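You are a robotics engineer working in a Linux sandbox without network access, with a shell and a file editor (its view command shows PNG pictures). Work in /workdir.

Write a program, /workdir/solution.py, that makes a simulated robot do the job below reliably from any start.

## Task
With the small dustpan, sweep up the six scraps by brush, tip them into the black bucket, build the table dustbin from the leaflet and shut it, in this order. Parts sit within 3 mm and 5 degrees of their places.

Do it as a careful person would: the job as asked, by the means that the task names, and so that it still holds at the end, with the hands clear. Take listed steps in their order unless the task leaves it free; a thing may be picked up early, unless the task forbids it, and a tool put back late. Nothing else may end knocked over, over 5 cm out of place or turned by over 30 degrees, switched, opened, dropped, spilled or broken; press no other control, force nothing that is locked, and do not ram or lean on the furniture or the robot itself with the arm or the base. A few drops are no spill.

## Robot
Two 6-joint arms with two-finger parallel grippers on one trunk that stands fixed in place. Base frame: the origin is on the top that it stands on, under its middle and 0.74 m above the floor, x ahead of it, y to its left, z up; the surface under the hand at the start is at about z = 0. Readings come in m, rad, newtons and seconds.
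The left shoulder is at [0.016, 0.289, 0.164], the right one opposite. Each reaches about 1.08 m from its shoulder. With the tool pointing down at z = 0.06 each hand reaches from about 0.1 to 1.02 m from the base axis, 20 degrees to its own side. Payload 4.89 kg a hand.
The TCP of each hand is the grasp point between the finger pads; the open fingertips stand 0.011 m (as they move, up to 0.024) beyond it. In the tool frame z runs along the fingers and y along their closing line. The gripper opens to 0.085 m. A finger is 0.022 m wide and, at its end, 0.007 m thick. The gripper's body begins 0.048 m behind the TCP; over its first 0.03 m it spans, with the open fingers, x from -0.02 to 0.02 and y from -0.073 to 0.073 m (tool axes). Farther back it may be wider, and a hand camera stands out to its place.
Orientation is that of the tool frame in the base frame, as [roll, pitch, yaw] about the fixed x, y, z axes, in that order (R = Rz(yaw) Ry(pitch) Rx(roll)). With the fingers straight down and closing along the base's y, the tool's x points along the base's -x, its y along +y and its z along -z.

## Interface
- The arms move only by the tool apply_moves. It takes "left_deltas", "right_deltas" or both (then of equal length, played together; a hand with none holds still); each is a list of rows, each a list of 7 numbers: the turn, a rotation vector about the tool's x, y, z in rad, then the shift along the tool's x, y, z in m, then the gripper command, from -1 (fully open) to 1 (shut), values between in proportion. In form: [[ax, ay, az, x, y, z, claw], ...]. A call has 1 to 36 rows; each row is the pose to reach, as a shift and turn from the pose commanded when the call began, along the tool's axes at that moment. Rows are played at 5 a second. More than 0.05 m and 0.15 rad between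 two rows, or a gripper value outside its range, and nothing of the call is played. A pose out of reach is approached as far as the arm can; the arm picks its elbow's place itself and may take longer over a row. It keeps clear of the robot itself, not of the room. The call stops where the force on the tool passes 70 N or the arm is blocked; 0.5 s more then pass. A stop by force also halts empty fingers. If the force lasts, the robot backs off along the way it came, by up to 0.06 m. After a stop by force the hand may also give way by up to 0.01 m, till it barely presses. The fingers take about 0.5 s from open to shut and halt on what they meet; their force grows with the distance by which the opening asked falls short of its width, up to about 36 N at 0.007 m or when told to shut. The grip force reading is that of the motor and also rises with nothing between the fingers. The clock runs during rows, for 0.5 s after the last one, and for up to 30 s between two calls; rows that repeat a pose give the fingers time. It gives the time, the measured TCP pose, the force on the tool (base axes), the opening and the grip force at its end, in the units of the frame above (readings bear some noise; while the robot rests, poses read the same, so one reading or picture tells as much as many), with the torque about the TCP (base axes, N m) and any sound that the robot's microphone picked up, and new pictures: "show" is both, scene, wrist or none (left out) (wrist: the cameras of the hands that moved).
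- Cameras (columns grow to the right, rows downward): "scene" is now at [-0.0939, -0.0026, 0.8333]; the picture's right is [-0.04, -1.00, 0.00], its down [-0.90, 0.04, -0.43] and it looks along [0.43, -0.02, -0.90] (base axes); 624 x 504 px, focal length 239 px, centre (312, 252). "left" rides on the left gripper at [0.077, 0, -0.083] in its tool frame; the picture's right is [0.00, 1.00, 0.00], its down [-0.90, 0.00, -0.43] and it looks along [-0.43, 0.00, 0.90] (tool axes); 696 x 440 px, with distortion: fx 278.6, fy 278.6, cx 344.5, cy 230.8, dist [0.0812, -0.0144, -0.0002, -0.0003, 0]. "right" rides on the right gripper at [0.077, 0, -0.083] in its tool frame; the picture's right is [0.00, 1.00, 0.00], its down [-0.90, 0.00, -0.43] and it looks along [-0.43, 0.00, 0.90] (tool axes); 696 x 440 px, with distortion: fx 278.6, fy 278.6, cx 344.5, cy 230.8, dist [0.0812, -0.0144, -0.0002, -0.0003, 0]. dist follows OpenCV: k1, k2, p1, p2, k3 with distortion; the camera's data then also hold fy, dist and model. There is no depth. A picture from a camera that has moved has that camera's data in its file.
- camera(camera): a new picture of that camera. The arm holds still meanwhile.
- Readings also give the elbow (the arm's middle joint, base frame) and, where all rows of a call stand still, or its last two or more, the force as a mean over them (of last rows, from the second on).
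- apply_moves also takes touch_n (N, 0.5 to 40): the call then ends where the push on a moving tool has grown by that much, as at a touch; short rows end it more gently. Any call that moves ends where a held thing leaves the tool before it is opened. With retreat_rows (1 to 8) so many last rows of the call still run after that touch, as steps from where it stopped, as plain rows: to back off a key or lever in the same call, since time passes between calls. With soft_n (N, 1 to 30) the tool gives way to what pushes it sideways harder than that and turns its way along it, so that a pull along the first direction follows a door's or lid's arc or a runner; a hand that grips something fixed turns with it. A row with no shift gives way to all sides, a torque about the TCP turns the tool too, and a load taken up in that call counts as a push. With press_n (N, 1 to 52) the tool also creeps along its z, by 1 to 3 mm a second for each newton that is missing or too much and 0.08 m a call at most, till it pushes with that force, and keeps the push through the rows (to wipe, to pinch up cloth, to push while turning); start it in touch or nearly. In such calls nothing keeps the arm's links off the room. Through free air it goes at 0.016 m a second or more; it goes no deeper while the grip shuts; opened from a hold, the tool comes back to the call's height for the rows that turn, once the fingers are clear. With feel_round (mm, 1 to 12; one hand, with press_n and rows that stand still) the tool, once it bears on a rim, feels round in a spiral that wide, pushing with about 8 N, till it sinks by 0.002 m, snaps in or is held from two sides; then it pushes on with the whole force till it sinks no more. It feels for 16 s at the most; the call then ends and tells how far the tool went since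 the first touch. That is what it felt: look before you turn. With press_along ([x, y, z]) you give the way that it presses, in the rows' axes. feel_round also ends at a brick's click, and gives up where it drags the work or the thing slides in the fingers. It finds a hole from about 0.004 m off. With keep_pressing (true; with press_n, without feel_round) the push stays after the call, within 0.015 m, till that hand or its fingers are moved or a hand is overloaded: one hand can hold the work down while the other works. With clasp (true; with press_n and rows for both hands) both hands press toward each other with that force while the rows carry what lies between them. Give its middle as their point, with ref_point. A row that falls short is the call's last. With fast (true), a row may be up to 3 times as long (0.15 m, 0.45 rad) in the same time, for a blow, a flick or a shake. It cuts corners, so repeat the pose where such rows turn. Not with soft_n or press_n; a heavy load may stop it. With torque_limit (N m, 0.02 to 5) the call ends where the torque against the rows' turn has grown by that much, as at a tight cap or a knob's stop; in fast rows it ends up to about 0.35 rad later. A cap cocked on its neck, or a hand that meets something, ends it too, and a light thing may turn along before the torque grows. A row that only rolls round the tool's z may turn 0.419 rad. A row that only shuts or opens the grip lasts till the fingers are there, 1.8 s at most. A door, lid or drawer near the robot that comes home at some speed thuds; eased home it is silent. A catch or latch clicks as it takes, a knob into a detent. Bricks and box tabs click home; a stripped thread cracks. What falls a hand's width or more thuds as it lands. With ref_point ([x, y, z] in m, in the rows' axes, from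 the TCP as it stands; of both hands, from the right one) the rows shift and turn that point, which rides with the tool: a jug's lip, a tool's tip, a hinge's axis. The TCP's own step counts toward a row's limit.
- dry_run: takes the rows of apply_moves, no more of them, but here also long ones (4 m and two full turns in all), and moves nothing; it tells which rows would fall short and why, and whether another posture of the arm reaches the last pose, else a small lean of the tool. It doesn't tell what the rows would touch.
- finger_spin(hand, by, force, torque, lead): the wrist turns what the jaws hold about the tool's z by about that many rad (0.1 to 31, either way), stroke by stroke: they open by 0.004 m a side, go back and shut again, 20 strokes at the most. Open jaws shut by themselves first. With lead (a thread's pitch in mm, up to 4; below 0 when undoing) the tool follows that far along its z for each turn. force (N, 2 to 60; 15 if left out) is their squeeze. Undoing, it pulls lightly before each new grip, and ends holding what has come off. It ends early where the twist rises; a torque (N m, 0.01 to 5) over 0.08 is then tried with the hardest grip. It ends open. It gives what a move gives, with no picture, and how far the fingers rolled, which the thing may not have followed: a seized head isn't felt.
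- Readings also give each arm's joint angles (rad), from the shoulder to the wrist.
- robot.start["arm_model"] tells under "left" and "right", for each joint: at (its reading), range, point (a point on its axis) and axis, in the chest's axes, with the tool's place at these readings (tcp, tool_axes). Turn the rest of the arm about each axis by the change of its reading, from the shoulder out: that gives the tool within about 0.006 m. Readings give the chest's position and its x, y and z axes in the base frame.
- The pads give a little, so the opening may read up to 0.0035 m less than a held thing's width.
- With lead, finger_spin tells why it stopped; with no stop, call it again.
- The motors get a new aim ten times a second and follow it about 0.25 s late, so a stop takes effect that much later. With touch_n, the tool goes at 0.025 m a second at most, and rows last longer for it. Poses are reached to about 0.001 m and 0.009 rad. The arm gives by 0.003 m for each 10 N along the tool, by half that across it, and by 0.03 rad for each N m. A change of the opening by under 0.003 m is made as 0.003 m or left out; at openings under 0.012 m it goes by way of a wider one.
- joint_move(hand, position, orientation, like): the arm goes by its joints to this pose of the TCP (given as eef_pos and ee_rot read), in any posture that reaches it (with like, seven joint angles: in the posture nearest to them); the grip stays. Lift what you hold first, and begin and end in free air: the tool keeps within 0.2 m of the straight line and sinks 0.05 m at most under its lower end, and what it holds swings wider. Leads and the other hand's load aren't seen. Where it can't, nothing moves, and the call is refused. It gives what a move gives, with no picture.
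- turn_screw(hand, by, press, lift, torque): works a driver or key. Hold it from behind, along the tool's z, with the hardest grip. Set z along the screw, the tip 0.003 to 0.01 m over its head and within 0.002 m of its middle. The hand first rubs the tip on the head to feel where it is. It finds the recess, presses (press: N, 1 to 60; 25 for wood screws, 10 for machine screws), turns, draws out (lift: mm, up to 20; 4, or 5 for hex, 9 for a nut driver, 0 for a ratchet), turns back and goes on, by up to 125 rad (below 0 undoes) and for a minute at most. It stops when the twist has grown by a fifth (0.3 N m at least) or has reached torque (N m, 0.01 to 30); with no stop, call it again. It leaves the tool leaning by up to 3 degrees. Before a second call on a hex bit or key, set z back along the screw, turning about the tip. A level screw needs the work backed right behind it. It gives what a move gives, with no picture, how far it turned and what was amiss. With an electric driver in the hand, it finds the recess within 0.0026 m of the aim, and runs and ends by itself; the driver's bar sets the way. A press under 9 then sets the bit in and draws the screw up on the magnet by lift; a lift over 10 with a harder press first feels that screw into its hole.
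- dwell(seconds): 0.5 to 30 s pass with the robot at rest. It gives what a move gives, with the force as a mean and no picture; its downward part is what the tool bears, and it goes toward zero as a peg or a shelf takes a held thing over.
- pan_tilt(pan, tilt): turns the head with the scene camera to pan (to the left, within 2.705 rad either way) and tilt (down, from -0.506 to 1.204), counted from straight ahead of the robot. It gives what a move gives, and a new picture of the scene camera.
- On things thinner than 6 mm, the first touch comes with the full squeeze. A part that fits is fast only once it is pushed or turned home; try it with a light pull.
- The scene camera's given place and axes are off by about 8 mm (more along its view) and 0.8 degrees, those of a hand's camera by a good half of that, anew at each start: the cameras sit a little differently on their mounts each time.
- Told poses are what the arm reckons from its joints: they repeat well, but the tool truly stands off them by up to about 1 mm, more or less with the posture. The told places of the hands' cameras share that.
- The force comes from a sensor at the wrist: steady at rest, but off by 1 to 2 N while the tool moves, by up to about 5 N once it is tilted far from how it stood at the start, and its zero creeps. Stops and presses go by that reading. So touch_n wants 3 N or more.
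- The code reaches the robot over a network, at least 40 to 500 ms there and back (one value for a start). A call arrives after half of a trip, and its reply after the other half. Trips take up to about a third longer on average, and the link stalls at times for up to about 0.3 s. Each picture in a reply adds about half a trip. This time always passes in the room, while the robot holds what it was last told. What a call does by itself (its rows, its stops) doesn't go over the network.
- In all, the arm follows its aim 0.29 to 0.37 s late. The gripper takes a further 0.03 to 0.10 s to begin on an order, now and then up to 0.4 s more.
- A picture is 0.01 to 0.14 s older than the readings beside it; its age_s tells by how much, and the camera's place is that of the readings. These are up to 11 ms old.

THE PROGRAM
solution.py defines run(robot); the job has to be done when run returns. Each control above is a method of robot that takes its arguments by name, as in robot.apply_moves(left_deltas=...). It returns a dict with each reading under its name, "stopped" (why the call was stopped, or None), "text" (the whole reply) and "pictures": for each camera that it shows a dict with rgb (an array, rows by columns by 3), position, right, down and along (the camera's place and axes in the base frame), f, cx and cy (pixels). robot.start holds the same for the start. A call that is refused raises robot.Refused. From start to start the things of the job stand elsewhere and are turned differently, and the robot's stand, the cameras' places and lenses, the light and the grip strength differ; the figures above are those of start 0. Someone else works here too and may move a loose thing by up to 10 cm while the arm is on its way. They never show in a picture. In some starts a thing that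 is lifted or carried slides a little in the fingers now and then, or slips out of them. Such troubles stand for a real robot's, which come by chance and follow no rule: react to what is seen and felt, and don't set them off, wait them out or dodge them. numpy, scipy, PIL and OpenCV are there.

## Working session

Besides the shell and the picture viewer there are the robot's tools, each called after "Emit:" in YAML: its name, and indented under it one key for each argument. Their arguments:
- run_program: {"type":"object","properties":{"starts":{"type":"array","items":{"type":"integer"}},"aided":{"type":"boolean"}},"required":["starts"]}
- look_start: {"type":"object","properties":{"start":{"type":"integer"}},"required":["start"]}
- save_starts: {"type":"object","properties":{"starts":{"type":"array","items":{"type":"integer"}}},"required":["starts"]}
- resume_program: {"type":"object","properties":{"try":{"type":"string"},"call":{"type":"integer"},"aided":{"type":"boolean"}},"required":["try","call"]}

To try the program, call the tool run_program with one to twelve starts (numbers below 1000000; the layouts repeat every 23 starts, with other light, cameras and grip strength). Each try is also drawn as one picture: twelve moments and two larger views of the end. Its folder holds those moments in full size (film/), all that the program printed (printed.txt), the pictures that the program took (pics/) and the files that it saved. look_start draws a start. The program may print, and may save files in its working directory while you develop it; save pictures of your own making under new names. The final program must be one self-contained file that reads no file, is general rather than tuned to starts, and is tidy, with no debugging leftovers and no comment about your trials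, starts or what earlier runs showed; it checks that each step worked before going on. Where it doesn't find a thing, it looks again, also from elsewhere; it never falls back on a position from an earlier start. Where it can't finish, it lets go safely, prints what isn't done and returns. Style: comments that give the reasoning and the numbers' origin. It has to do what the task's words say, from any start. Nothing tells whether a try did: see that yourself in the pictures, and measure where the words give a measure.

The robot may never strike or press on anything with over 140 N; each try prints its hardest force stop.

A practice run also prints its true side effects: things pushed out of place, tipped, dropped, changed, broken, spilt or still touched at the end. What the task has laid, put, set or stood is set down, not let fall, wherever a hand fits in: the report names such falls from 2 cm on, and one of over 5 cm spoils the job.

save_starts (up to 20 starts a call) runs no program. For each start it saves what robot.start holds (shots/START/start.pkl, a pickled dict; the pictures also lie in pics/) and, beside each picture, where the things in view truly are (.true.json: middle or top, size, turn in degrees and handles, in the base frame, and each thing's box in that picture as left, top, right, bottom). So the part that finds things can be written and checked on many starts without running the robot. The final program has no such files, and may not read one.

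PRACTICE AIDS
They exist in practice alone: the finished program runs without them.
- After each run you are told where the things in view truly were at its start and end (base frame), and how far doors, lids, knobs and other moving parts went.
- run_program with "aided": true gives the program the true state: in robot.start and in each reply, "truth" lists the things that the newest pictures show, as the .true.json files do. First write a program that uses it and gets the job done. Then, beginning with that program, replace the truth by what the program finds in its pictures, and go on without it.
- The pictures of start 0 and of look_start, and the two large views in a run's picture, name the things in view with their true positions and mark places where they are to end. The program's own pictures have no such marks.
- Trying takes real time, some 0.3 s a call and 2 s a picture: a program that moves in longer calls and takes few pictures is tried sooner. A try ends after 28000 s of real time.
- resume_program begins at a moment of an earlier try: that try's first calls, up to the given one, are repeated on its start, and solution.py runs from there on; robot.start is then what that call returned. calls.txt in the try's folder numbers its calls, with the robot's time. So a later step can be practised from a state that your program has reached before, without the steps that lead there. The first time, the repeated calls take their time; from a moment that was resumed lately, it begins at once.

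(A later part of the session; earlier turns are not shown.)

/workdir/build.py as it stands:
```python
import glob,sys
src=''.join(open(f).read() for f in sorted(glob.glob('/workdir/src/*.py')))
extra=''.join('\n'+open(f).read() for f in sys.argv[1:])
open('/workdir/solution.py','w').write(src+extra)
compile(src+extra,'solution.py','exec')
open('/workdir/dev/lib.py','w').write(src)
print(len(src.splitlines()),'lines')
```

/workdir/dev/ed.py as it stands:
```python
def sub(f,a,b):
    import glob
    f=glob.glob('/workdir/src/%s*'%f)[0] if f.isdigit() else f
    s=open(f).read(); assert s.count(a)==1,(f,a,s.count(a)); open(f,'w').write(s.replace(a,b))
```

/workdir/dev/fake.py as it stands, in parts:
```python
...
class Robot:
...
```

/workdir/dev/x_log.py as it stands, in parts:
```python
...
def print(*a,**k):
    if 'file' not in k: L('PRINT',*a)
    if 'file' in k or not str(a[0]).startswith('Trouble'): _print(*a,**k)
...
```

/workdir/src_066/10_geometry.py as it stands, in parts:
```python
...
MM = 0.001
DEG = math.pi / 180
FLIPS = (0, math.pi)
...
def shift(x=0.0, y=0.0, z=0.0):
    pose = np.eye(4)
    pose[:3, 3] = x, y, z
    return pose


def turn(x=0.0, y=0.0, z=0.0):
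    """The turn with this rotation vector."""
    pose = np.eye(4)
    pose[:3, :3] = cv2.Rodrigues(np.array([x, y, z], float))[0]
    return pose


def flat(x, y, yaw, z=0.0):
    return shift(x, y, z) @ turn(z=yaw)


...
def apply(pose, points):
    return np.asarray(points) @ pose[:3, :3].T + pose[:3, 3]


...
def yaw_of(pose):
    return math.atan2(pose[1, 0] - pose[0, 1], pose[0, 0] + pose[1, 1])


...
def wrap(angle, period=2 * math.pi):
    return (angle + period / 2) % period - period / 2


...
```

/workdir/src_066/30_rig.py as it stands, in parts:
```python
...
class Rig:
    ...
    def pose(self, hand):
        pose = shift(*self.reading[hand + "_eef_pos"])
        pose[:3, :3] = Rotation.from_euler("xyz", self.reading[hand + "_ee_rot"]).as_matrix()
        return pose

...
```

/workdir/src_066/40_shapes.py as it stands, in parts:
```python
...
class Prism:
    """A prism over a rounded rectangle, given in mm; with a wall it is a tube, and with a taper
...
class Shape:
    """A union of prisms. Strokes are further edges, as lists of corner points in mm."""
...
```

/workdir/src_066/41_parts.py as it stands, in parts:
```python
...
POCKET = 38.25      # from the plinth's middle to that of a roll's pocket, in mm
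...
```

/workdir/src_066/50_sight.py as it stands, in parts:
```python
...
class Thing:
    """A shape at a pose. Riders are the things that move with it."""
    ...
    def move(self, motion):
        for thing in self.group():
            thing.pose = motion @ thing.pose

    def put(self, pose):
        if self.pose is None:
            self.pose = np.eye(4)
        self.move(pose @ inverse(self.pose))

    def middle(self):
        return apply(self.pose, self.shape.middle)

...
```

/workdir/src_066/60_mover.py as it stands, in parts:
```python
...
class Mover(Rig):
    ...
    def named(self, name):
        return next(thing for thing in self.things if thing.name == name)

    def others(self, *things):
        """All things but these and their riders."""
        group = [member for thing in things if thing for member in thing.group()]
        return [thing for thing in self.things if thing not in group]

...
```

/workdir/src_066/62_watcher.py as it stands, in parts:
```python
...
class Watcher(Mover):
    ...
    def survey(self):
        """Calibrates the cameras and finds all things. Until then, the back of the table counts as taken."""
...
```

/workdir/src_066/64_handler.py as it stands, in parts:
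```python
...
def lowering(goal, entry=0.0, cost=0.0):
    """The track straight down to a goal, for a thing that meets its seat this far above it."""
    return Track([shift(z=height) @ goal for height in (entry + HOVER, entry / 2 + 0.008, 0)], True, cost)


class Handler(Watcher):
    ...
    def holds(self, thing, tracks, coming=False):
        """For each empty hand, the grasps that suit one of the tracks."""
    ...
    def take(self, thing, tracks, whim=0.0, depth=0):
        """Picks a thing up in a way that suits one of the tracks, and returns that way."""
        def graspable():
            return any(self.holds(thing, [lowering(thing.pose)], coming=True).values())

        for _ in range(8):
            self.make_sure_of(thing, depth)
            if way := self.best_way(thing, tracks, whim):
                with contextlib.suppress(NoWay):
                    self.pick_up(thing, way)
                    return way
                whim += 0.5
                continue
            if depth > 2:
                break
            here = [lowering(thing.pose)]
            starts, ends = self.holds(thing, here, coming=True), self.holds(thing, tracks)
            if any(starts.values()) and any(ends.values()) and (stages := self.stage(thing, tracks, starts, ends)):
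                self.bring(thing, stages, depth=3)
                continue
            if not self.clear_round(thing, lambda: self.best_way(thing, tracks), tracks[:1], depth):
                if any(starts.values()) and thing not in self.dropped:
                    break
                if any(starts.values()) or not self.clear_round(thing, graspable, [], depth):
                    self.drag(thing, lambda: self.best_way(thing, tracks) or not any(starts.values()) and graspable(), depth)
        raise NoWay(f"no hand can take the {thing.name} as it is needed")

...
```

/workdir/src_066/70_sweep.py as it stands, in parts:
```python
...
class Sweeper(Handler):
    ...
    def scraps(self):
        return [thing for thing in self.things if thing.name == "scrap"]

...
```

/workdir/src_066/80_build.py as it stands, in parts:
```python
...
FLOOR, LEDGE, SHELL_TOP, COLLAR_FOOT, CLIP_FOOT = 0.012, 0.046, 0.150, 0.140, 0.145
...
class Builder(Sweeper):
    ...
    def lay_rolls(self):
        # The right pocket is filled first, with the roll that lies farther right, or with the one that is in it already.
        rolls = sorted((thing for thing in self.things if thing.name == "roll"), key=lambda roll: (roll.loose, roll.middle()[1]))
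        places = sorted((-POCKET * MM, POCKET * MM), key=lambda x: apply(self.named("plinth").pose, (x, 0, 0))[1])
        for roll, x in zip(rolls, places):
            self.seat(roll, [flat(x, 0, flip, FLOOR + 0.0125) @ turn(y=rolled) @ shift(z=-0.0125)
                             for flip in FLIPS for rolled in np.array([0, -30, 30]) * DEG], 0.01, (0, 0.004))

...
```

Emit:
run_program:
  starts: [60,61,62,63,64,65,66,67,68,69]
  aided: false

```text
start 60: the program ran to its end; ended at 2647 s after 1209 calls; force stops 0; side effects: none; picture: runs/066_start60/film.png
truly, at the start (base frame, m): small dustpan middle [0.217, -0.376, 0.02], turned 30.0 degrees; black bucket middle [0.264, 0.378, 0.057], turned 74.0 degrees; bin plinth middle [0.176, -0.037, 0.011], turned 170.0 degrees; small bag roll middle [0.428, -0.009, 0.013], turned 153.0 degrees; small bag roll middle [0.176, -0.166, 0.013], turned 13.0 degrees; charcoal pod middle [0.352, 0.01, 0.012], turned -120.0 degrees; liner hoop middle [0.395, 0.136, 0.006], turned -167.0 degrees; bin shell middle [0.186, 0.144, 0.069], turned -70.0 degrees; lid collar middle [0.505, 0.417, 0.018], turned -156.0 degrees; brush comb middle [0.423, -0.084, 0.011], turned 176.0 degrees; brush hook middle [0.35, -0.344, 0.012], turned 42.0 degrees; label clip middle [0.437, -0.241, 0.009], turned 3.0 degrees; leaflet middle [0.614, 0.018, 0.133], turned -90.0 degrees; table bin lid middle [0.533, 0.353, 0.085], turned to 96.0 degrees (shut 0.0, open 96.0); hand brush middle [0.435, -0.292, 0.042], turned -10.0 degrees; bristles middle [0.436, -0.284, 0.015], turned to -0.0 degrees (shut -45.0, open 45.0)
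truly, at the end (base frame, m): small dustpan middle [0.232, -0.371, 0.02], turned 18.0 degrees; bin plinth middle [0.281, -0.003, 0.011], turned 110.0 degrees; bin shell middle [0.281, -0.003, 0.081], turned -70.0 degrees; lid collar middle [0.269, -0.007, 0.158], turned -70.0 degrees; brush comb middle [0.312, -0.089, 0.156], turned -70.0 degrees; brush hook middle [0.249, 0.084, 0.157], turned -70.0 degrees; label clip middle [0.208, -0.03, 0.156], turned -70.0 degrees; hand brush middle [0.435, -0.292, 0.042], turned -10.0 degrees; bristles middle [0.433, -0.301, 0.015], turned to 0.0 degrees (shut -45.0, open 45.0); table bin lid middle [0.281, -0.003, 0.171], turned to 0.2 degrees (shut 0.0, open 96.0); bristles middle [0.436, -0.284, 0.015], turned to -0.0 degrees (shut -45.0, open 45.0); leaflet middle [0.614, 0.018, 0.133], turned -90.0 degrees
truly, parts that move: table bin lid turns from 0 (shut) to 96 (open) degrees: 96 at the start, -0 to 96 on the way, 0.2 at the end; bristles turns from -45 (shut) to 45 (open) degrees: -0 at the start, -0.3 to 0.2 on the way, -0 at the end; bristles turns from -45 (shut) to 45 (open) degrees: -0 at the start, -0 to -0 on the way, 0 at the end; bristles turns from -45 (shut) to 45 (open) degrees: -0 at the start, -0 to -0 on the way, -0 at the end; bristles turns from -45 (shut) to 45 (open) degrees: 0.1 at the start, 0 to 0.1 on the way, 0 at the end; bristles turns from -45 (shut) to 45 (open) degrees: 0.1 at the start, 0 to 0.1 on the way, 0 at the end
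Trouble: the fingers did not close as they should on the label.

start 61: the program ran to its end; ended at 2424 s after 1267 calls; force stops 0; side effects: none; picture: runs/066_start61/film.png
truly, at the start (base frame, m): small dustpan middle [0.307, -0.394, 0.02], turned 21.0 degrees; black bucket middle [0.31, 0.522, 0.057], turned -133.0 degrees; bin plinth middle [0.284, 0.008, 0.011], turned -88.0 degrees; small bag roll middle [0.396, 0.019, 0.013], turned -56.0 degrees; small bag roll middle [0.412, -0.088, 0.013], turned 116.0 degrees; charcoal pod middle [0.122, 0.052, 0.012], turned 39.0 degrees; liner hoop middle [0.368, 0.233, 0.006], turned -5.0 degrees; bin shell middle [0.286, 0.144, 0.075], turned 61.0 degrees; lid collar middle [0.552, 0.449, 0.018], turned -103.0 degrees; brush comb middle [0.455, -0.151, 0.011], turned -68.0 degrees; brush hook middle [0.353, -0.2, 0.012], turned 138.0 degrees; label clip middle [0.102, -0.052, 0.009], turned -43.0 degrees; table bin lid middle [0.62, 0.433, 0.085], turned to 96.0 degrees (shut 0.0, open 96.0); leaflet middle [0.622, 0.081, 0.133], turned -92.0 degrees; hand brush middle [0.435, -0.242, 0.042], turned -10.0 degrees; bristles middle [0.436, -0.234, 0.015], turned to -0.0 degrees (shut -45.0, open 45.0)
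truly, at the end (base frame, m): small dustpan middle [0.316, -0.294, 0.02], turned 18.0 degrees; black bucket middle [0.304, -0.038, 0.103], turned -90.0 degrees; bin plinth middle [0.303, -0.038, 0.011], turned -91.0 degrees; bin shell middle [0.303, -0.038, 0.081], turned 89.0 degrees; lid collar middle [0.291, -0.038, 0.158], turned -90.0 degrees; brush comb middle [0.303, -0.129, 0.156], turned -90.0 degrees; brush hook middle [0.304, 0.055, 0.157], turned -90.0 degrees; label clip middle [0.226, -0.038, 0.156], turned -90.0 degrees; hand brush middle [0.437, -0.243, 0.042], turned -9.0 degrees; leaflet middle [0.622, 0.081, 0.133], turned -92.0 degrees; bristles middle [0.436, -0.251, 0.015], turned to 0.0 degrees (shut -45.0, open 45.0); bristles middle [0.438, -0.235, 0.015], turned to -0.0 degrees (shut -45.0, open 45.0); table bin lid middle [0.304, -0.038, 0.171], turned to 0.2 degrees (shut 0.0, open 96.0)
truly, parts that move: table bin lid turns from 0 (shut) to 96 (open) degrees: 96 at the start, -0 to 96 on the way, 0.2 at the end; bristles turns from -45 (shut) to 45 (open) degrees: -0 at the start, -0.9 to 0.3 on the way, -0 at the end; bristles turns from -45 (shut) to 45 (open) degrees: -0 at the start, -0.1 to -0 on the way, -0.1 at the end; bristles turns from -45 (shut) to 45 (open) degrees: -0 at the start, -0.3 to -0 on the way, -0.3 at the end; bristles turns from -45 (shut) to 45 (open) degrees: -0.1 at the start, -0.1 to -0.1 on the way, -0.1 at the end; bristles turns from -45 (shut) to 45 (open) degrees: -0.1 at the start, -0.1 to -0.1 on the way, -0.1 at the end; bristles turns from -45 (shut) to 45 (open) degrees: -0.1 at the start, -0.1 to -0 on the way, -0 at the end; bristles turns from -45 (shut) to 45 (open) degrees: -0.1 at the start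, -0.1 to -0 on the way, -0 at the end
Trouble: the pan is not where it was.
Trouble: the left hand stopped in row 27 (left hand): the held thing left the tool; the commanded pose is now the measured one.
Trouble: the left hand stopped in row 5 (left hand): the held thing left the tool; the commanded pose is now the measured one.
Trouble: the right hand stopped in row 26 (right hand): the held thing left the tool; the commanded pose is now the measured one.

start 62: the program ran to its end; ended at 2124 s after 1180 calls; force stops 0; side effects: none; picture: runs/066_start62/film.png
truly, at the start (base frame, m): small dustpan middle [0.296, -0.53, 0.02], turned 83.0 degrees; black bucket middle [0.194, 0.294, 0.057], turned -175.0 degrees; bin plinth middle [0.181, -0.103, 0.011], turned -91.0 degrees; small bag roll middle [0.397, -0.105, 0.013], turned -78.0 degrees; small bag roll middle [0.342, 0.016, 0.013], turned -171.0 degrees; charcoal pod middle [0.469, -0.245, 0.012], turned 140.0 degrees; liner hoop middle [0.434, 0.044, 0.006], turned -90.0 degrees; bin shell middle [0.158, 0.087, 0.069], turned 126.0 degrees; lid collar middle [0.493, 0.286, 0.018], turned -93.0 degrees; brush comb middle [0.292, -0.163, 0.011], turned -38.0 degrees; brush hook middle [0.342, -0.384, 0.012], turned 3.0 degrees; label clip middle [0.391, -0.175, 0.009], turned -140.0 degrees; hand brush middle [0.435, -0.392, 0.042], turned -10.0 degrees; leaflet middle [0.614, -0.082, 0.133], turned -90.0 degrees; bristles middle [0.436, -0.384, 0.015], turned to -0.0 degrees (shut -45.0, open 45.0); table bin lid middle [0.563, 0.282, 0.085], turned to 96.0 degrees (shut 0.0, open 96.0)
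truly, at the end (base frame, m): small dustpan middle [0.228, -0.512, 0.02], turned 83.0 degrees; black bucket middle [0.261, -0.06, 0.103], turned 91.0 degrees; bin plinth middle [0.261, -0.059, 0.011], turned 91.0 degrees; bin shell middle [0.261, -0.059, 0.081], turned 91.0 degrees; lid collar middle [0.248, -0.059, 0.158], turned -89.0 degrees; brush comb middle [0.262, -0.15, 0.156], turned -89.0 degrees; brush hook middle [0.26, 0.034, 0.157], turned -89.0 degrees; label clip middle [0.183, -0.059, 0.156], turned -89.0 degrees; hand brush middle [0.435, -0.392, 0.042], turned -10.0 degrees; bristles middle [0.436, -0.384, 0.015], turned to -0.2 degrees (shut -45.0, open 45.0); table bin lid middle [0.261, -0.059, 0.171], turned to 0.2 degrees (shut 0.0, open 96.0)
truly, parts that move: bristles turns from -45 (shut) to 45 (open) degrees: -0 at the start, -0.2 to -0 on the way, -0.2 at the end; table bin lid turns from 0 (shut) to 96 (open) degrees: 96 at the start, -0 to 96 on the way, 0.2 at the end; bristles turns from -45 (shut) to 45 (open) degrees: -0 at the start, -0 to -0 on the way, -0 at the end; bristles turns from -45 (shut) to 45 (open) degrees: -0 at the start, -0.2 to 0.5 on the way, -0.2 at the end; bristles turns from -45 (shut) to 45 (open) degrees: -0.1 at the start, -0.3 to 0.1 on the way, -0.3 at the end; bristles turns from -45 (shut) to 45 (open) degrees: 0.1 at the start, -0 to 0.1 on the way, -0 at the end; bristles turns from -45 (shut) to 45 (open) degrees: 0.1 at the start, 0.1 to 0.1 on the way, 0.1 at the end; bristles turns from -45 (shut) to 45 (open) degrees: -0.3 at the start, -0.3 to -0.3 on the way, -0.3 at the end
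Trouble: the pan is not where it was.
Trouble: the brush has slid down in the fingers.

start 63: the program ran to its end; ended at 2237 s after 1054 calls; force stops 0; side effects: none; picture: runs/066_start63/film.png
truly, at the start (base frame, m): small dustpan middle [0.191, -0.244, 0.02], turned -92.0 degrees; black bucket middle [0.309, 0.504, 0.057], turned -98.0 degrees; bin plinth middle [0.159, 0.069, 0.011], turned 72.0 degrees; small bag roll middle [0.567, -0.152, 0.013], turned 3.0 degrees; small bag roll middle [0.428, -0.049, 0.013], turned -155.0 degrees; charcoal pod middle [0.456, 0.025, 0.012], turned -125.0 degrees; liner hoop middle [0.432, 0.227, 0.006], turned -105.0 degrees; bin shell middle [0.222, 0.31, 0.069], turned -57.0 degrees; lid collar middle [0.483, 0.457, 0.018], turned 180.0 degrees; brush comb middle [0.42, 0.342, 0.011], turned 108.0 degrees; brush hook middle [0.352, -0.189, 0.012], turned -156.0 degrees; label clip middle [0.345, -0.295, 0.009], turned 163.0 degrees; leaflet middle [0.614, 0.118, 0.133], turned -90.0 degrees; hand brush middle [0.435, -0.192, 0.042], turned -10.0 degrees; table bin lid middle [0.483, 0.387, 0.085], turned to 96.0 degrees (shut 0.0, open 96.0); bristles middle [0.436, -0.184, 0.015], turned to -0.0 degrees (shut -45.0, open 45.0)
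truly, at the end (base frame, m): small dustpan middle [0.191, -0.244, 0.02], turned -92.0 degrees; bin plinth middle [0.202, 0.083, 0.011], turned -89.0 degrees; bin shell middle [0.202, 0.083, 0.081], turned 91.0 degrees; lid collar middle [0.189, 0.083, 0.158], turned -89.0 degrees; brush comb middle [0.203, -0.008, 0.156], turned -89.0 degrees; brush hook middle [0.2, 0.176, 0.157], turned -90.0 degrees; label clip middle [0.124, 0.082, 0.156], turned -89.0 degrees; leaflet middle [0.614, 0.118, 0.133], turned -90.0 degrees; table bin lid middle [0.202, 0.083, 0.171], turned to 0.2 degrees (shut 0.0, open 96.0); hand brush middle [0.434, -0.192, 0.042], turned -9.0 degrees; bristles middle [0.432, -0.2, 0.015], turned to -0.0 degrees (shut -45.0, open 45.0); bristles middle [0.435, -0.183, 0.015], turned to -0.0 degrees (shut -45.0, open 45.0)
truly, parts that move: table bin lid turns from 0 (shut) to 96 (open) degrees: 96 at the start, -0 to 96 on the way, 0.2 at the end; bristles turns from -45 (shut) to 45 (open) degrees: -0 at the start, -0 to -0 on the way, -0 at the end; bristles turns from -45 (shut) to 45 (open) degrees: -0 at the start, -0 to -0 on the way, -0 at the end; bristles turns from -45 (shut) to 45 (open) degrees: -0 at the start, -0 to -0 on the way, -0 at the end; bristles turns from -45 (shut) to 45 (open) degrees: -0 at the start, -0 to -0 on the way, -0 at the end; bristles turns from -45 (shut) to 45 (open) degrees: -0 at the start, -0 to -0 on the way, -0 at the end; bristles turns from -45 (shut) to 45 (open) degrees: -0 at the start, -0 to -0 on the way, -0 at the end; bristles turns from -45 (shut) to 45 (open) degrees: -0 at the start, -0 to -0 on the way, -0 at the end

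start 64: the program ran to its end; ended at 2265 s after 1117 calls; force stops 0; side effects: none; picture: runs/066_start64/film.png
truly, at the start (base frame, m): small dustpan middle [0.216, -0.377, 0.02], turned -179.0 degrees; black bucket middle [0.265, 0.426, 0.057], turned 47.0 degrees; bin plinth middle [0.273, 0.018, 0.011], turned -91.0 degrees; small bag roll middle [0.384, -0.142, 0.013], turned 133.0 degrees; small bag roll middle [0.372, -0.061, 0.013], turned -15.0 degrees; charcoal pod middle [0.311, 0.117, 0.012], turned -103.0 degrees; liner hoop middle [0.423, 0.199, 0.006], turned -19.0 degrees; bin shell middle [0.221, 0.204, 0.069], turned -175.0 degrees; lid collar middle [0.522, 0.491, 0.018], turned 168.0 degrees; brush comb middle [0.459, -0.154, 0.011], turned -110.0 degrees; brush hook middle [0.434, -0.064, 0.012], turned -5.0 degrees; label clip middle [0.11, -0.048, 0.009], turned 58.0 degrees; leaflet middle [0.614, 0.03, 0.133], turned -90.0 degrees; table bin lid middle [0.507, 0.423, 0.085], turned to 96.0 degrees (shut 0.0, open 96.0); hand brush middle [0.435, -0.242, 0.042], turned -10.0 degrees
truly, at the end (base frame, m): small dustpan middle [0.234, -0.378, 0.02], turned -167.0 degrees; black bucket middle [0.275, 0.017, 0.103], turned -91.0 degrees; bin plinth middle [0.275, 0.017, 0.011], turned -91.0 degrees; bin shell middle [0.275, 0.017, 0.081], turned -91.0 degrees; lid collar middle [0.262, 0.017, 0.158], turned -91.0 degrees; brush comb middle [0.273, -0.074, 0.156], turned -91.0 degrees; brush hook middle [0.277, 0.11, 0.157], turned -91.0 degrees; label clip middle [0.197, 0.019, 0.156], turned -91.0 degrees; hand brush middle [0.434, -0.243, 0.042], turned -9.0 degrees; table bin lid middle [0.275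, 0.017, 0.171], turned to 0.2 degrees (shut 0.0, open 96.0); bristles middle [0.433, -0.251, 0.015], turned to 0.0 degrees (shut -45.0, open 45.0); leaflet middle [0.614, 0.03, 0.133], turned -90.0 degrees
truly, parts that move: table bin lid turns from 0 (shut) to 96 (open) degrees: 96 at the start, -0 to 96 on the way, 0.2 at the end; bristles turns from -45 (shut) to 45 (open) degrees: -0 at the start, -0 to -0 on the way, 0 at the end; bristles turns from -45 (shut) to 45 (open) degrees: -0 at the start, -0.7 to -0 on the way, 0 at the end; bristles turns from -45 (shut) to 45 (open) degrees: -0 at the start, -0.3 to -0 on the way, -0.3 at the end; bristles turns from -45 (shut) to 45 (open) degrees: -0.2 at the start, -0.2 to 0 on the way, 0 at the end; bristles turns from -45 (shut) to 45 (open) degrees: -0.2 at the start, -0.2 to -0.2 on the way, -0.2 at the end; bristles turns from -45 (shut) to 45 (open) degrees: -0.2 at the start, -0.2 to -0.2 on the way, -0.2 at the end; bristles turns from -45 (shut) to 45 (open) degrees: -0.1 at the start, -0.1 to -0.1 on the way, -0.1 at the end

start 65: the program ran to its end; ended at 2803 s after 1455 calls; force stops 0; side effects: none; picture: runs/066_start65/film.png
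truly, at the start (base frame, m): small dustpan middle [0.275, -0.367, 0.02], turned -180.0 degrees; black bucket middle [0.272, 0.344, 0.057], turned 51.0 degrees; bin plinth middle [0.149, -0.033, 0.011], turned 159.0 degrees; small bag roll middle [0.165, -0.237, 0.013], turned -75.0 degrees; small bag roll middle [0.285, -0.029, 0.013], turned -100.0 degrees; charcoal pod middle [0.385, -0.083, 0.012], turned 170.0 degrees; liner hoop middle [0.337, 0.118, 0.006], turned 12.0 degrees; bin shell middle [0.104, 0.148, 0.069], turned -150.0 degrees; lid collar middle [0.48, 0.391, 0.018], turned 112.0 degrees; brush comb middle [0.415, -0.33, 0.011], turned 59.0 degrees; brush hook middle [0.446, -0.198, 0.012], turned -20.0 degrees; label clip middle [0.054, -0.235, 0.009], turned 128.0 degrees; leaflet middle [0.603, -0.016, 0.133], turned -85.0 degrees; hand brush middle [0.435, -0.292, 0.042], turned -10.0 degrees; bristles middle [0.436, -0.284, 0.015], turned to -0.0 degrees (shut -45.0, open 45.0); table bin lid middle [0.415, 0.365, 0.085], turned to 96.0 degrees (shut 0.0, open 96.0)
truly, at the end (base frame, m): small dustpan middle [0.292, -0.363, 0.02], turned -169.0 degrees; black bucket middle [0.282, -0.123, 0.103], turned -90.0 degrees; bin plinth middle [0.282, -0.123, 0.011], turned 90.0 degrees; bin shell middle [0.282, -0.123, 0.081], turned 90.0 degrees; lid collar middle [0.269, -0.123, 0.158], turned -90.0 degrees; brush comb middle [0.282, -0.215, 0.156], turned -90.0 degrees; brush hook middle [0.282, -0.031, 0.157], turned -91.0 degrees; label clip middle [0.204, -0.123, 0.156], turned -90.0 degrees; hand brush middle [0.434, -0.294, 0.042], turned -11.0 degrees; table bin lid middle [0.282, -0.123, 0.171], turned to 0.2 degrees (shut 0.0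, open 96.0); bristles middle [0.433, -0.302, 0.015], turned to 0.0 degrees (shut -45.0, open 45.0); bristles middle [0.436, -0.285, 0.015], turned to -0.0 degrees (shut -45.0, open 45.0); foil crumb middle [0.307, -0.151, 0.055], turned 45.0 degrees; paper crumb middle [0.31, -0.14, 0.056], turned -54.0 degrees; leaflet middle [0.603, -0.016, 0.133], turned -85.0 degrees; toffee wrapper middle [0.315, -0.119, 0.055], turned -107.0 degrees
truly, parts that move: bristles turns from -45 (shut) to 45 (open) degrees: -0 at the start, -0.3 to 20.5 on the way, -0 at the end; table bin lid turns from 0 (shut) to 96 (open) degrees: 96 at the start, -0 to 96 on the way, 0.2 at the end; bristles turns from -45 (shut) to 45 (open) degrees: -0 at the start, -0 to -0 on the way, -0 at the end; bristles turns from -45 (shut) to 45 (open) degrees: -0 at the start, -0 to 0.2 on the way, 0.2 at the end; bristles turns from -45 (shut) to 45 (open) degrees: -0.2 at the start, -0.2 to 0 on the way, 0 at the end; bristles turns from -45 (shut) to 45 (open) degrees: 0.2 at the start, 0.1 to 0.2 on the way, 0.1 at the end; bristles turns from -45 (shut) to 45 (open) degrees: -0.2 at the start, -0.2 to -0.1 on the way, -0.1 at the end; bristles turns from -45 (shut) to 45 (open) degrees: -0.1 at the start, -0.1 to -0.1 on the way, -0.1 at the end
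Trouble: the right hand fell 0.226 m and 0.18 rad short.
Trouble: the pan is not where it was.

start 66: the program ran to its end; ended at 4356 s after 2028 calls; force stops 0; side effects: none; picture: runs/066_start66/film.png
truly, at the start (base frame, m): small dustpan middle [0.368, -0.563, 0.02], turned 105.0 degrees; black bucket middle [0.233, 0.25, 0.057], turned 173.0 degrees; bin plinth middle [0.22, -0.13, 0.011], turned 111.0 degrees; small bag roll middle [0.355, -0.097, 0.013], turned 117.0 degrees; small bag roll middle [0.23, -0.002, 0.013], turned 61.0 degrees; charcoal pod middle [0.314, -0.013, 0.012], turned 131.0 degrees; liner hoop middle [0.445, 0.068, 0.006], turned -88.0 degrees; bin shell middle [0.214, 0.117, 0.069], turned -2.0 degrees; lid collar middle [0.491, 0.302, 0.018], turned 41.0 degrees; brush comb middle [0.459, -0.166, 0.011], turned -168.0 degrees; brush hook middle [0.321, -0.403, 0.012], turned 84.0 degrees; label clip middle [0.473, -0.344, 0.009], turned -171.0 degrees; hand brush middle [0.435, -0.392, 0.042], turned -10.0 degrees; leaflet middle [0.614, -0.082, 0.133], turned -90.0 degrees; bristles middle [0.434, -0.4, 0.015], turned to -0.0 degrees (shut -45.0, open 45.0); bristles middle [0.436, -0.384, 0.015], turned to -0.0 degrees (shut -45.0, open 45.0)
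truly, at the end (base frame, m): small dustpan middle [0.368, -0.563, 0.02], turned 105.0 degrees; black bucket middle [0.302, 0.076, 0.103], turned 90.0 degrees; bin plinth middle [0.302, 0.078, 0.011], turned -90.0 degrees; bin shell middle [0.302, 0.078, 0.081], turned 90.0 degrees; lid collar middle [0.289, 0.078, 0.158], turned -90.0 degrees; brush comb middle [0.301, -0.014, 0.156], turned -90.0 degrees; brush hook middle [0.302, 0.17, 0.157], turned -89.0 degrees; label clip middle [0.224, 0.078, 0.156], turned -90.0 degrees; table bin lid middle [0.302, 0.078, 0.171], turned to 0.2 degrees (shut 0.0, open 96.0); hand brush middle [0.434, -0.392, 0.042], turned -10.0 degrees; bristles middle [0.432, -0.401, 0.015], turned to 0.1 degrees (shut -45.0, open 45.0); bristles middle [0.435, -0.384, 0.015], turned to -0.0 degrees (shut -45.0, open 45.0); foil crumb middle [0.323, 0.04, 0.052], turned 122.0 degrees
truly, parts that move: bristles turns from -45 (shut) to 45 (open) degrees: -0 at the start, -0 to -0 on the way, -0 at the end; bristles turns from -45 (shut) to 45 (open) degrees: -0 at the start, -0 to 0.1 on the way, 0.1 at the end; table bin lid turns from 0 (shut) to 96 (open) degrees: 96 at the start, -0 to 96 on the way, 0.2 at the end; bristles turns from -45 (shut) to 45 (open) degrees: -0 at the start, -0.1 to 1 on the way, 0.1 at the end; bristles turns from -45 (shut) to 45 (open) degrees: 0.1 at the start, 0.1 to 0.1 on the way, 0.1 at the end; bristles turns from -45 (shut) to 45 (open) degrees: 0 at the start, 0 to 0 on the way, 0 at the end; bristles turns from -45 (shut) to 45 (open) degrees: -0.1 at the start, -0.1 to -0.1 on the way, -0.1 at the end; bristles turns from -45 (shut) to 45 (open) degrees: 0 at the start, 0 to 0 on the way, 0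 at the end
Trouble: the right hand stopped in row 2 (right hand): the held thing left the tool; the commanded pose is now the measured one.

start 67: the program ran to its end; ended at 3158 s after 1364 calls; force stops 0; side effects: desk brush tipped; desk brush on the floor; picture: runs/066_start67/film.png
truly, at the start (base frame, m): small dustpan middle [0.235, -0.444, 0.02], turned 155.0 degrees; black bucket middle [0.3, 0.421, 0.057], turned -83.0 degrees; bin plinth middle [0.243, -0.04, 0.011], turned -93.0 degrees; small bag roll middle [0.391, 0.003, 0.013], turned -67.0 degrees; small bag roll middle [0.25, -0.279, 0.013], turned 15.0 degrees; charcoal pod middle [0.416, -0.13, 0.012], turned -4.0 degrees; liner hoop middle [0.416, 0.12, 0.006], turned -95.0 degrees; bin shell middle [0.26, 0.192, 0.069], turned 169.0 degrees; lid collar middle [0.464, 0.405, 0.018], turned 78.0 degrees; brush comb middle [0.444, -0.079, 0.011], turned -180.0 degrees; brush hook middle [0.386, -0.353, 0.012], turned 138.0 degrees; label clip middle [0.483, -0.385, 0.009], turned 4.0 degrees; leaflet middle [0.616, 0.047, 0.133], turned -92.0 degrees; hand brush middle [0.435, -0.292, 0.042], turned -10.0 degrees; bristles middle [0.436, -0.284, 0.015], turned to -0.0 degrees (shut -45.0, open 45.0); torn wrapper corner middle [0.36, -0.192, 0.006], turned 85.0 degrees
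truly, at the end (base frame, m): small dustpan middle [0.239, 0.022, 0.02], turned 15.0 degrees; black bucket middle [0.3, 0.421, 0.057], turned -83.0 degrees; bin plinth middle [0.41, -0.491, 0.011], turned 177.0 degrees; small bag roll middle [0.391, 0.003, 0.013], turned -67.0 degrees; small bag roll middle [0.11, -0.19, 0.013], turned 15.0 degrees; charcoal pod middle [0.416, -0.13, 0.012], turned -4.0 degrees; liner hoop middle [0.416, 0.12, 0.006], turned -95.0 degrees; bin shell middle [0.26, 0.192, 0.069], turned 169.0 degrees; lid collar middle [0.464, 0.405, 0.018], turned 78.0 degrees; brush comb middle [0.444, -0.079, 0.011], turned -180.0 degrees; brush hook middle [0.386, -0.353, 0.012], turned 138.0 degrees; label clip middle [0.483, -0.385, 0.009], turned 4.0 degrees; table bin lid middle [0.395, 0.419, 0.085], turned to 96.0 degrees (shut 0.0, open 96.0); leaflet middle [0.616, 0.047, 0.133], turned -92.0 degrees; tap lever middle [0.45, -0.94, -0.04], turned to 0.0 degrees (shut 0.0, open 60.0); hot water pot lid middle [0.592, -0.94, 0.099], turned to -0.0 degrees (shut 0.0, open 85.0)
truly, parts that move: bristles turns from -45 (shut) to 45 (open) degrees: -0 at the start, -0.1 to -0 on the way, -0.1 at the end; table bin lid turns from 0 (shut) to 96 (open) degrees: 96 at the start, 96 to 96 on the way, 96 at the end; bristles turns from -45 (shut) to 45 (open) degrees: -0 at the start, -0.5 to -0 on the way, -0.5 at the end; bristles turns from -45 (shut) to 45 (open) degrees: -0 at the start, -0 to -0 on the way, -0 at the end; bristles turns from -45 (shut) to 45 (open) degrees: -0.3 at the start, -0.3 to -0.3 on the way, -0.3 at the end; bristles turns from -45 (shut) to 45 (open) degrees: -0.2 at the start, -0.2 to -0.1 on the way, -0.1 at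 the end; bristles turns from -45 (shut) to 45 (open) degrees: -0.3 at the start, -0.3 to -0.1 on the way, -0.1 at the end; bristles turns from -45 (shut) to 45 (open) degrees: -0.1 at the start, -0.1 to -0.1 on the way, -0.1 at the end
Trouble: the right hand stopped in row 22 (right hand): the held thing left the tool; the commanded pose is now the measured one.
Trouble: no hand can get at the brush.
Trouble: the brush is not where it was.
Trouble: no hand can get at the brush.
Trouble: no hand can get at the brush.
Trouble: no hand can get at the brush.
Trouble: the brush lies too near another thing for this grasp.
Trouble: the fingers did not close as they should on the brush.
Trouble: no hand can get at the brush.
Trouble: no hand can get at the brush.
Trouble: no hand can get at the brush.
Trouble: no hand can get at the brush.
Stopped: no hand can get at the brush. Not done: sweep the scraps into the bucket; lay the plinth; lay the rolls in; lay the pod in; click the shell on; hang the bucket in; lay the hoop on; click the collar on; click the hook on; click the comb on; click the label on; shut the lid; put the tools back.

start 68: the program ran to its end; ended at 1265 s after 620 calls; force stops 0; side effects: none; picture: runs/066_start68/film.png
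truly, at the start (base frame, m): small dustpan middle [0.045, -0.233, 0.02], turned 79.0 degrees; black bucket middle [0.254, 0.48, 0.057], turned 176.0 degrees; bin plinth middle [0.275, 0.089, 0.011], turned -88.0 degrees; small bag roll middle [0.13, 0.14, 0.013], turned -91.0 degrees; small bag roll middle [0.319, -0.2, 0.013], turned 23.0 degrees; charcoal pod middle [0.462, -0.092, 0.012], turned 68.0 degrees; liner hoop middle [0.405, 0.235, 0.006], turned -177.0 degrees; bin shell middle [0.216, 0.318, 0.069], turned 29.0 degrees; lid collar middle [0.545, 0.474, 0.018], turned -135.0 degrees; brush comb middle [0.413, 0.111, 0.011], turned -137.0 degrees; brush hook middle [0.211, -0.209, 0.012], turned 93.0 degrees; label clip middle [0.171, 0.057, 0.009], turned 70.0 degrees; hand brush middle [0.435, -0.192, 0.042], turned -10.0 degrees; bristles middle [0.434, -0.2, 0.015], turned to -0.0 degrees (shut -45.0, open 45.0); bristles middle [0.436, -0.184, 0.015], turned to -0.0 degrees (shut -45.0, open 45.0); table bin lid middle [0.595, 0.425, 0.085], turned to 96.0 degrees (shut 0.0, open 96.0)
truly, at the end (base frame, m): small dustpan middle [0.043, -0.235, 0.02], turned 79.0 degrees; black bucket middle [0.25, -0.071, 0.057], turned -4.0 degrees; bin plinth middle [0.275, 0.089, 0.011], turned -88.0 degrees; small bag roll middle [0.125, 0.227, 0.013], turned 172.0 degrees; small bag roll middle [0.276, 0.049, 0.025], turned -88.0 degrees; charcoal pod middle [0.462, -0.092, 0.012], turned 68.0 degrees; liner hoop middle [0.405, 0.235, 0.006], turned -177.0 degrees; bin shell middle [0.216, 0.318, 0.069], turned 29.0 degrees; lid collar middle [0.545, 0.474, 0.018], turned -135.0 degrees; brush comb middle [0.413, 0.111, 0.011], turned -137.0 degrees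; brush hook middle [0.371, -0.09, 0.012], turned 93.0 degrees; label clip middle [0.232, -0.21, 0.009], turned 115.0 degrees; table bin lid middle [0.595, 0.425, 0.085], turned to 96.0 degrees (shut 0.0, open 96.0); leaflet middle [0.618, 0.109, 0.133], turned -88.0 degrees; hand brush middle [0.433, -0.193, 0.042], turned -11.0 degrees; bristles middle [0.431, -0.201, 0.015], turned to 0.0 degrees (shut -45.0, open 45.0)
truly, parts that move: bristles turns from -45 (shut) to 45 (open) degrees: -0 at the start, -0 to -0 on the way, -0 at the end; bristles turns from -45 (shut) to 45 (open) degrees: -0 at the start, -0.1 to -0 on the way, -0.1 at the end; table bin lid turns from 0 (shut) to 96 (open) degrees: 96 at the start, 96 to 96 on the way, 96 at the end; bristles turns from -45 (shut) to 45 (open) degrees: -0 at the start, -0 to -0 on the way, 0 at the end; bristles turns from -45 (shut) to 45 (open) degrees: -0.1 at the start, -0.1 to -0.1 on the way, -0.1 at the end; bristles turns from -45 (shut) to 45 (open) degrees: -0.1 at the start, -0.3 to -0.1 on the way, -0.3 at the end; bristles turns from -45 (shut) to 45 (open) degrees: 0.1 at the start, 0 to 0.1 on the way, 0 at the end; bristles turns from -45 (shut) to 45 (open) degrees: -0.1 at the start, -0.1 to -0 on the way, -0 at the end
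Trouble: the brush has slid down in the fingers.
Trouble: the roll is not where it was.
Trouble: no hand can take the roll as it is needed.
Trouble: no hand can take the roll as it is needed.
Trouble: no hand can take the roll as it is needed.
Trouble: no hand can take the roll as it is needed.
Trouble: no hand can take the roll as it is needed.
Trouble: no hand can take the roll as it is needed.
Trouble: no hand can take the roll as it is needed.
Trouble: no hand can take the roll as it is needed.
Stopped: no hand can take the roll as it is needed. Not done: lay the rolls in; lay the pod in; click the shell on; hang the bucket in; lay the hoop on; click the collar on; click the hook on; click the comb on; click the label on; shut the lid; put the tools back.

start 69: the program ran to its end; ended at 2387 s after 1229 calls; force stops 0; side effects: none; picture: runs/066_start69/film.png
truly, at the start (base frame, m): small dustpan middle [0.252, -0.421, 0.02], turned 37.0 degrees; black bucket middle [0.264, 0.343, 0.057], turned -178.0 degrees; bin plinth middle [0.195, -0.018, 0.011], turned -175.0 degrees; small bag roll middle [0.338, 0.001, 0.013], turned -141.0 degrees; small bag roll middle [0.451, -0.056, 0.013], turned 103.0 degrees; charcoal pod middle [0.357, 0.184, 0.012], turned 12.0 degrees; liner hoop middle [0.444, 0.058, 0.006], turned -84.0 degrees; bin shell middle [0.145, 0.156, 0.069], turned 50.0 degrees; lid collar middle [0.502, 0.404, 0.018], turned 39.0 degrees; brush comb middle [0.453, -0.117, 0.011], turned 1.0 degrees; brush hook middle [0.458, -0.225, 0.012], turned 180.0 degrees; label clip middle [0.443, -0.381, 0.009], turned -169.0 degrees; leaflet middle [0.625, 0.005, 0.133], turned -91.0 degrees; hand brush middle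 [0.435, -0.292, 0.042], turned -10.0 degrees; bristles middle [0.436, -0.284, 0.015], turned to -0.0 degrees (shut -45.0, open 45.0); table bin lid middle [0.457, 0.458, 0.085], turned to 96.0 degrees (shut 0.0, open 96.0)
truly, at the end (base frame, m): small dustpan middle [0.253, -0.422, 0.02], turned 37.0 degrees; bin plinth middle [0.241, 0.003, 0.011], turned 90.0 degrees; bin shell middle [0.241, 0.003, 0.081], turned -91.0 degrees; lid collar middle [0.229, 0.003, 0.158], turned -90.0 degrees; brush comb middle [0.241, -0.089, 0.156], turned -90.0 degrees; brush hook middle [0.242, 0.095, 0.157], turned -90.0 degrees; label clip middle [0.164, 0.003, 0.156], turned -90.0 degrees; hand brush middle [0.437, -0.291, 0.042], turned -10.0 degrees; bristles middle [0.436, -0.3, 0.015], turned to 0.2 degrees (shut -45.0, open 45.0); bristles middle [0.439, -0.283, 0.015], turned to -0.2 degrees (shut -45.0, open 45.0); table bin lid middle [0.242, 0.003, 0.171], turned to 0.2 degrees (shut 0.0, open 96.0); leaflet middle [0.625, 0.005, 0.133], turned -91.0 degrees
truly, parts that move: bristles turns from -45 (shut) to 45 (open) degrees: -0 at the start, -0.2 to 0.2 on the way, -0.2 at the end; table bin lid turns from 0 (shut) to 96 (open) degrees: 96 at the start, -0 to 96 on the way, 0.2 at the end; bristles turns from -45 (shut) to 45 (open) degrees: -0 at the start, -0.2 to -0 on the way, -0.1 at the end; bristles turns from -45 (shut) to 45 (open) degrees: -0 at the start, -0 to -0 on the way, -0 at the end; bristles turns from -45 (shut) to 45 (open) degrees: 0.1 at the start, -0.1 to 0.1 on the way, -0.1 at the end; bristles turns from -45 (shut) to 45 (open) degrees: -0.2 at the start, -0.2 to -0.2 on the way, -0.2 at the end; bristles turns from -45 (shut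) to 45 (open) degrees: 0.1 at the start, 0 to 0.1 on the way, 0 at the end; bristles turns from -45 (shut) to 45 (open) degrees: -0.2 at the start, -0.2 to -0.2 on the way, -0.2 at the end
Trouble: the left hand fell 0.016 m and 0.01 rad short.
Trouble: the left hand fell 0.015 m and 0.01 rad short.
Trouble: the left hand finds no way to [ 0.02 -0.16  0.07].
Trouble: the left hand finds no way to [ 0.02 -0.16  0.07].
```

```bash
cd /workdir; ls runs/066_start67/film runs/066_start68/film; ls runs/066_start67/pics | tail -2; ls runs/066_start68/pics | tail -2; cat runs/066_start65/printed.txt runs/066_start69/printed.txt | cut -c1-200
```

```text
runs/066_start67/film:
00_0s.png
01_46s.png
02_134s.png
03_248s.png
04_390s.png
05_621s.png
06_1023s.png
07_1271s.png
08_1588s.png
09_1971s.png
10_2558s.png
11_3158s.png

runs/066_start68/film:
00_0s.png
01_36s.png
02_60s.png
03_126s.png
04_221s.png
05_318s.png
06_393s.png
07_546s.png
08_762s.png
09_994s.png
10_1108s.png
11_1265s.png
996_right.json
996_right.png
663_left.json
663_left.png
Trouble: the right hand fell 0.226 m and 0.18 rad short.
Trouble: the pan is not where it was.
Trouble: the left hand fell 0.016 m and 0.01 rad short.
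Trouble: the left hand fell 0.015 m and 0.01 rad short.
Trouble: the left hand finds no way to [ 0.02 -0.16  0.07].
Trouble: the left hand finds no way to [ 0.02 -0.16  0.07].
```

View /workdir/runs/066_start67/film.png

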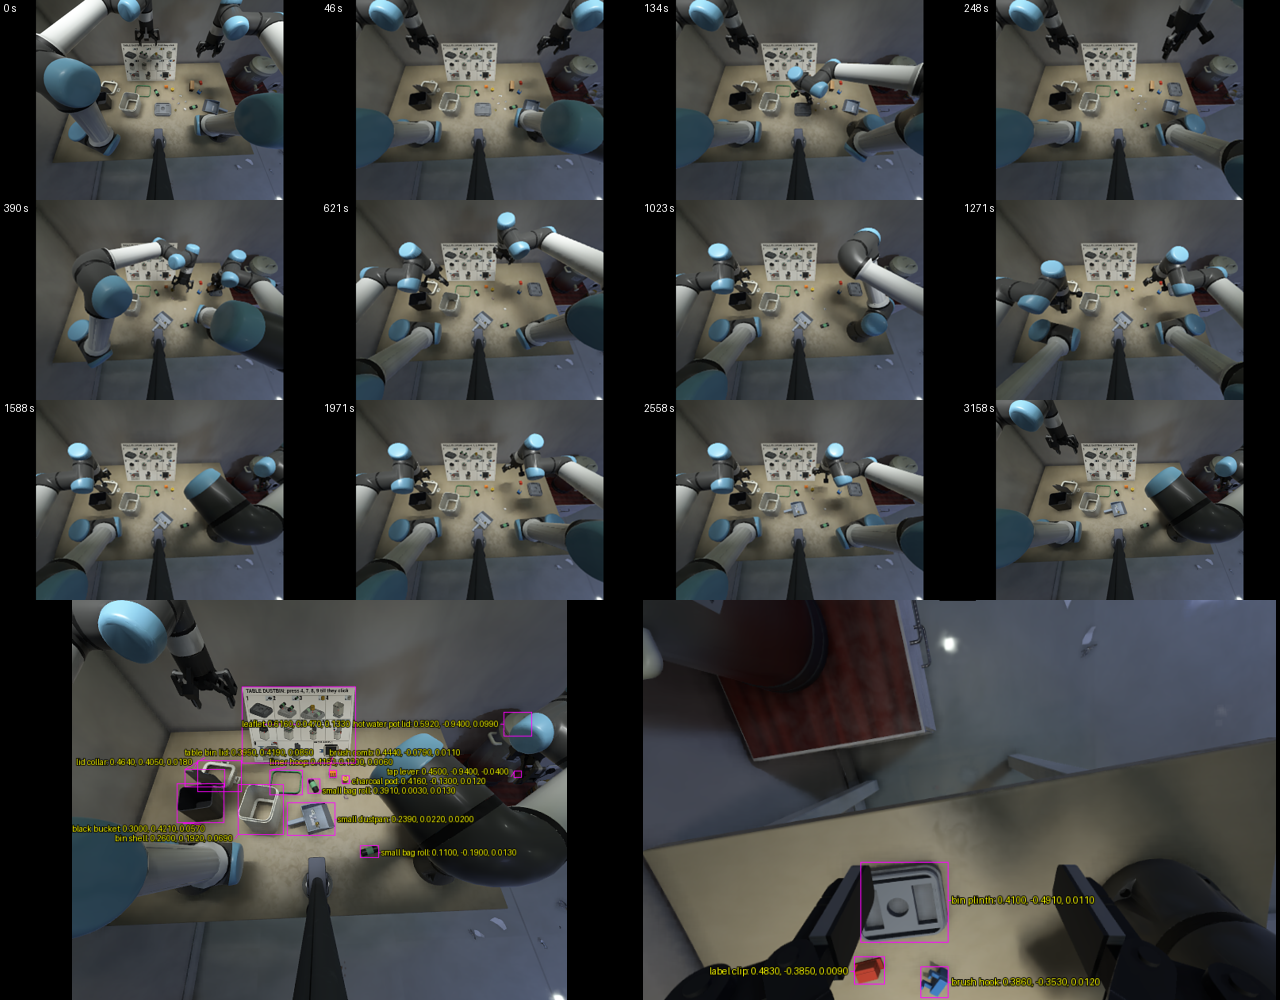

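View /workdir/runs/066_start68/film.png

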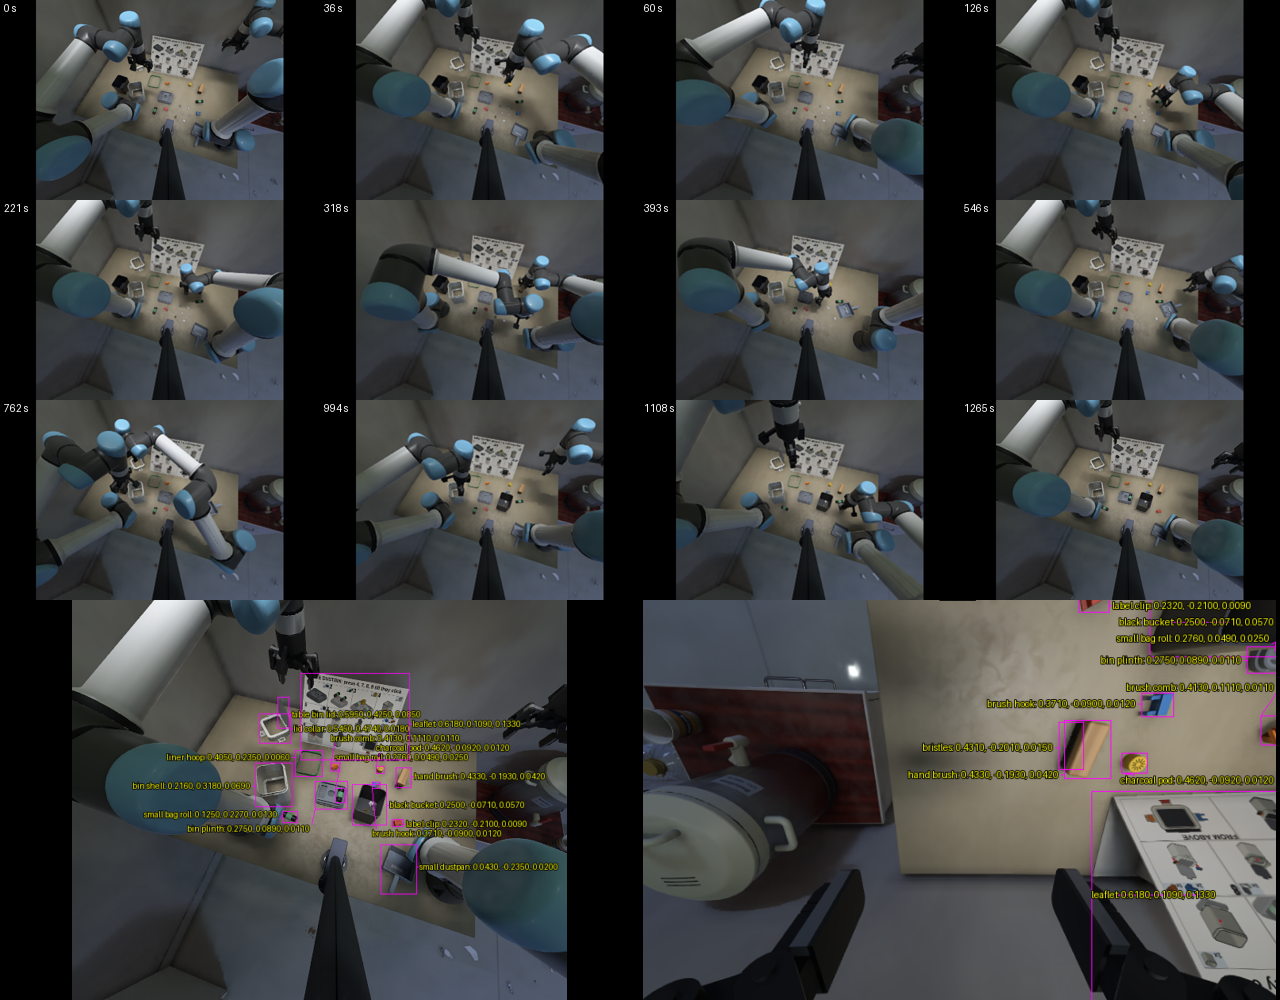

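```bash
cd /workdir/dev; export OMP_NUM_THREADS=1 OPENBLAS_NUM_THREADS=1; cat > t_7.py <<'E'
import sys,time,fake,lib
from lib import *
from builtins import print
r=fake.Robot(22); j=fake.Job(r,22); j.survey(); j.things=j.others(*j.scraps())
def mv(t,x,y,d=0):
    m=t.middle(); t.move(shift(x,y)@turn(z=d*DEG)@shift(-m[0],-m[1]))
R=sorted((t for t in j.things if t.name=='roll'),key=lambda t:t.middle()[1]); P=j.named('plinth')
P.pose=min((P.pose@turn(z=f) for f in FLIPS),key=lambda p:abs(wrap(yaw_of(p)+math.pi/2))); P.loose=False
mv(R[1],0.125,0.227,263); mv(j.named('bucket'),0.25,-0.071,180); mv(j.named('hook'),0.371,-0.09); mv(j.named('label'),0.232,-0.21,45)
x=min((-POCKET*MM,POCKET*MM),key=lambda x:apply(P.pose,(x,0,0))[1]); R[0].put(P.pose@flat(x,0,0,FLOOR)); R[0].loose=False; P.riders.append(R[0])
j.reserved['bin']=[Thing('site',Shape([Prism(200,180,0,150)]),P.pose)]
print('starts',{h:len(g) for h,g in j.holds(R[1],[lowering(R[1].pose)],True).items()},flush=True)
t=time.time()
try: j.lay_rolls(); print('OK',j.picks,R[1].middle().round(3))
except Exception as e: print('FAIL',repr(e),j.picks)
print(time.time()-t)
E
(timeout 45 python3 -u t_7.py > out/old.txt 2>&1 &); sleep 3
python3 - <<'E'
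from ed import sub
sub('64','''                if any(starts.values()) and thing not in self.dropped:
                    break
''','''                # A small thing may lie where a hand fits round it but cannot get away with it.
                cornered = thing in self.dropped or thing.shape.radius < 0.05 and any(ends.values())
                if any(starts.values()) and not cornered:
                    break
''')
E
cd ..; python3 build.py; cd dev; timeout 60 python3 -u t_7.py > out/new.txt 2>&1; tail -8 out/old.txt out/new.txt 2>/dev/null || { cat out/old.txt; echo; cat out/new.txt; }
```

```text
2976 lines
starts {'left': 12, 'right': 36}

starts {'left': 12, 'right': 36}
```

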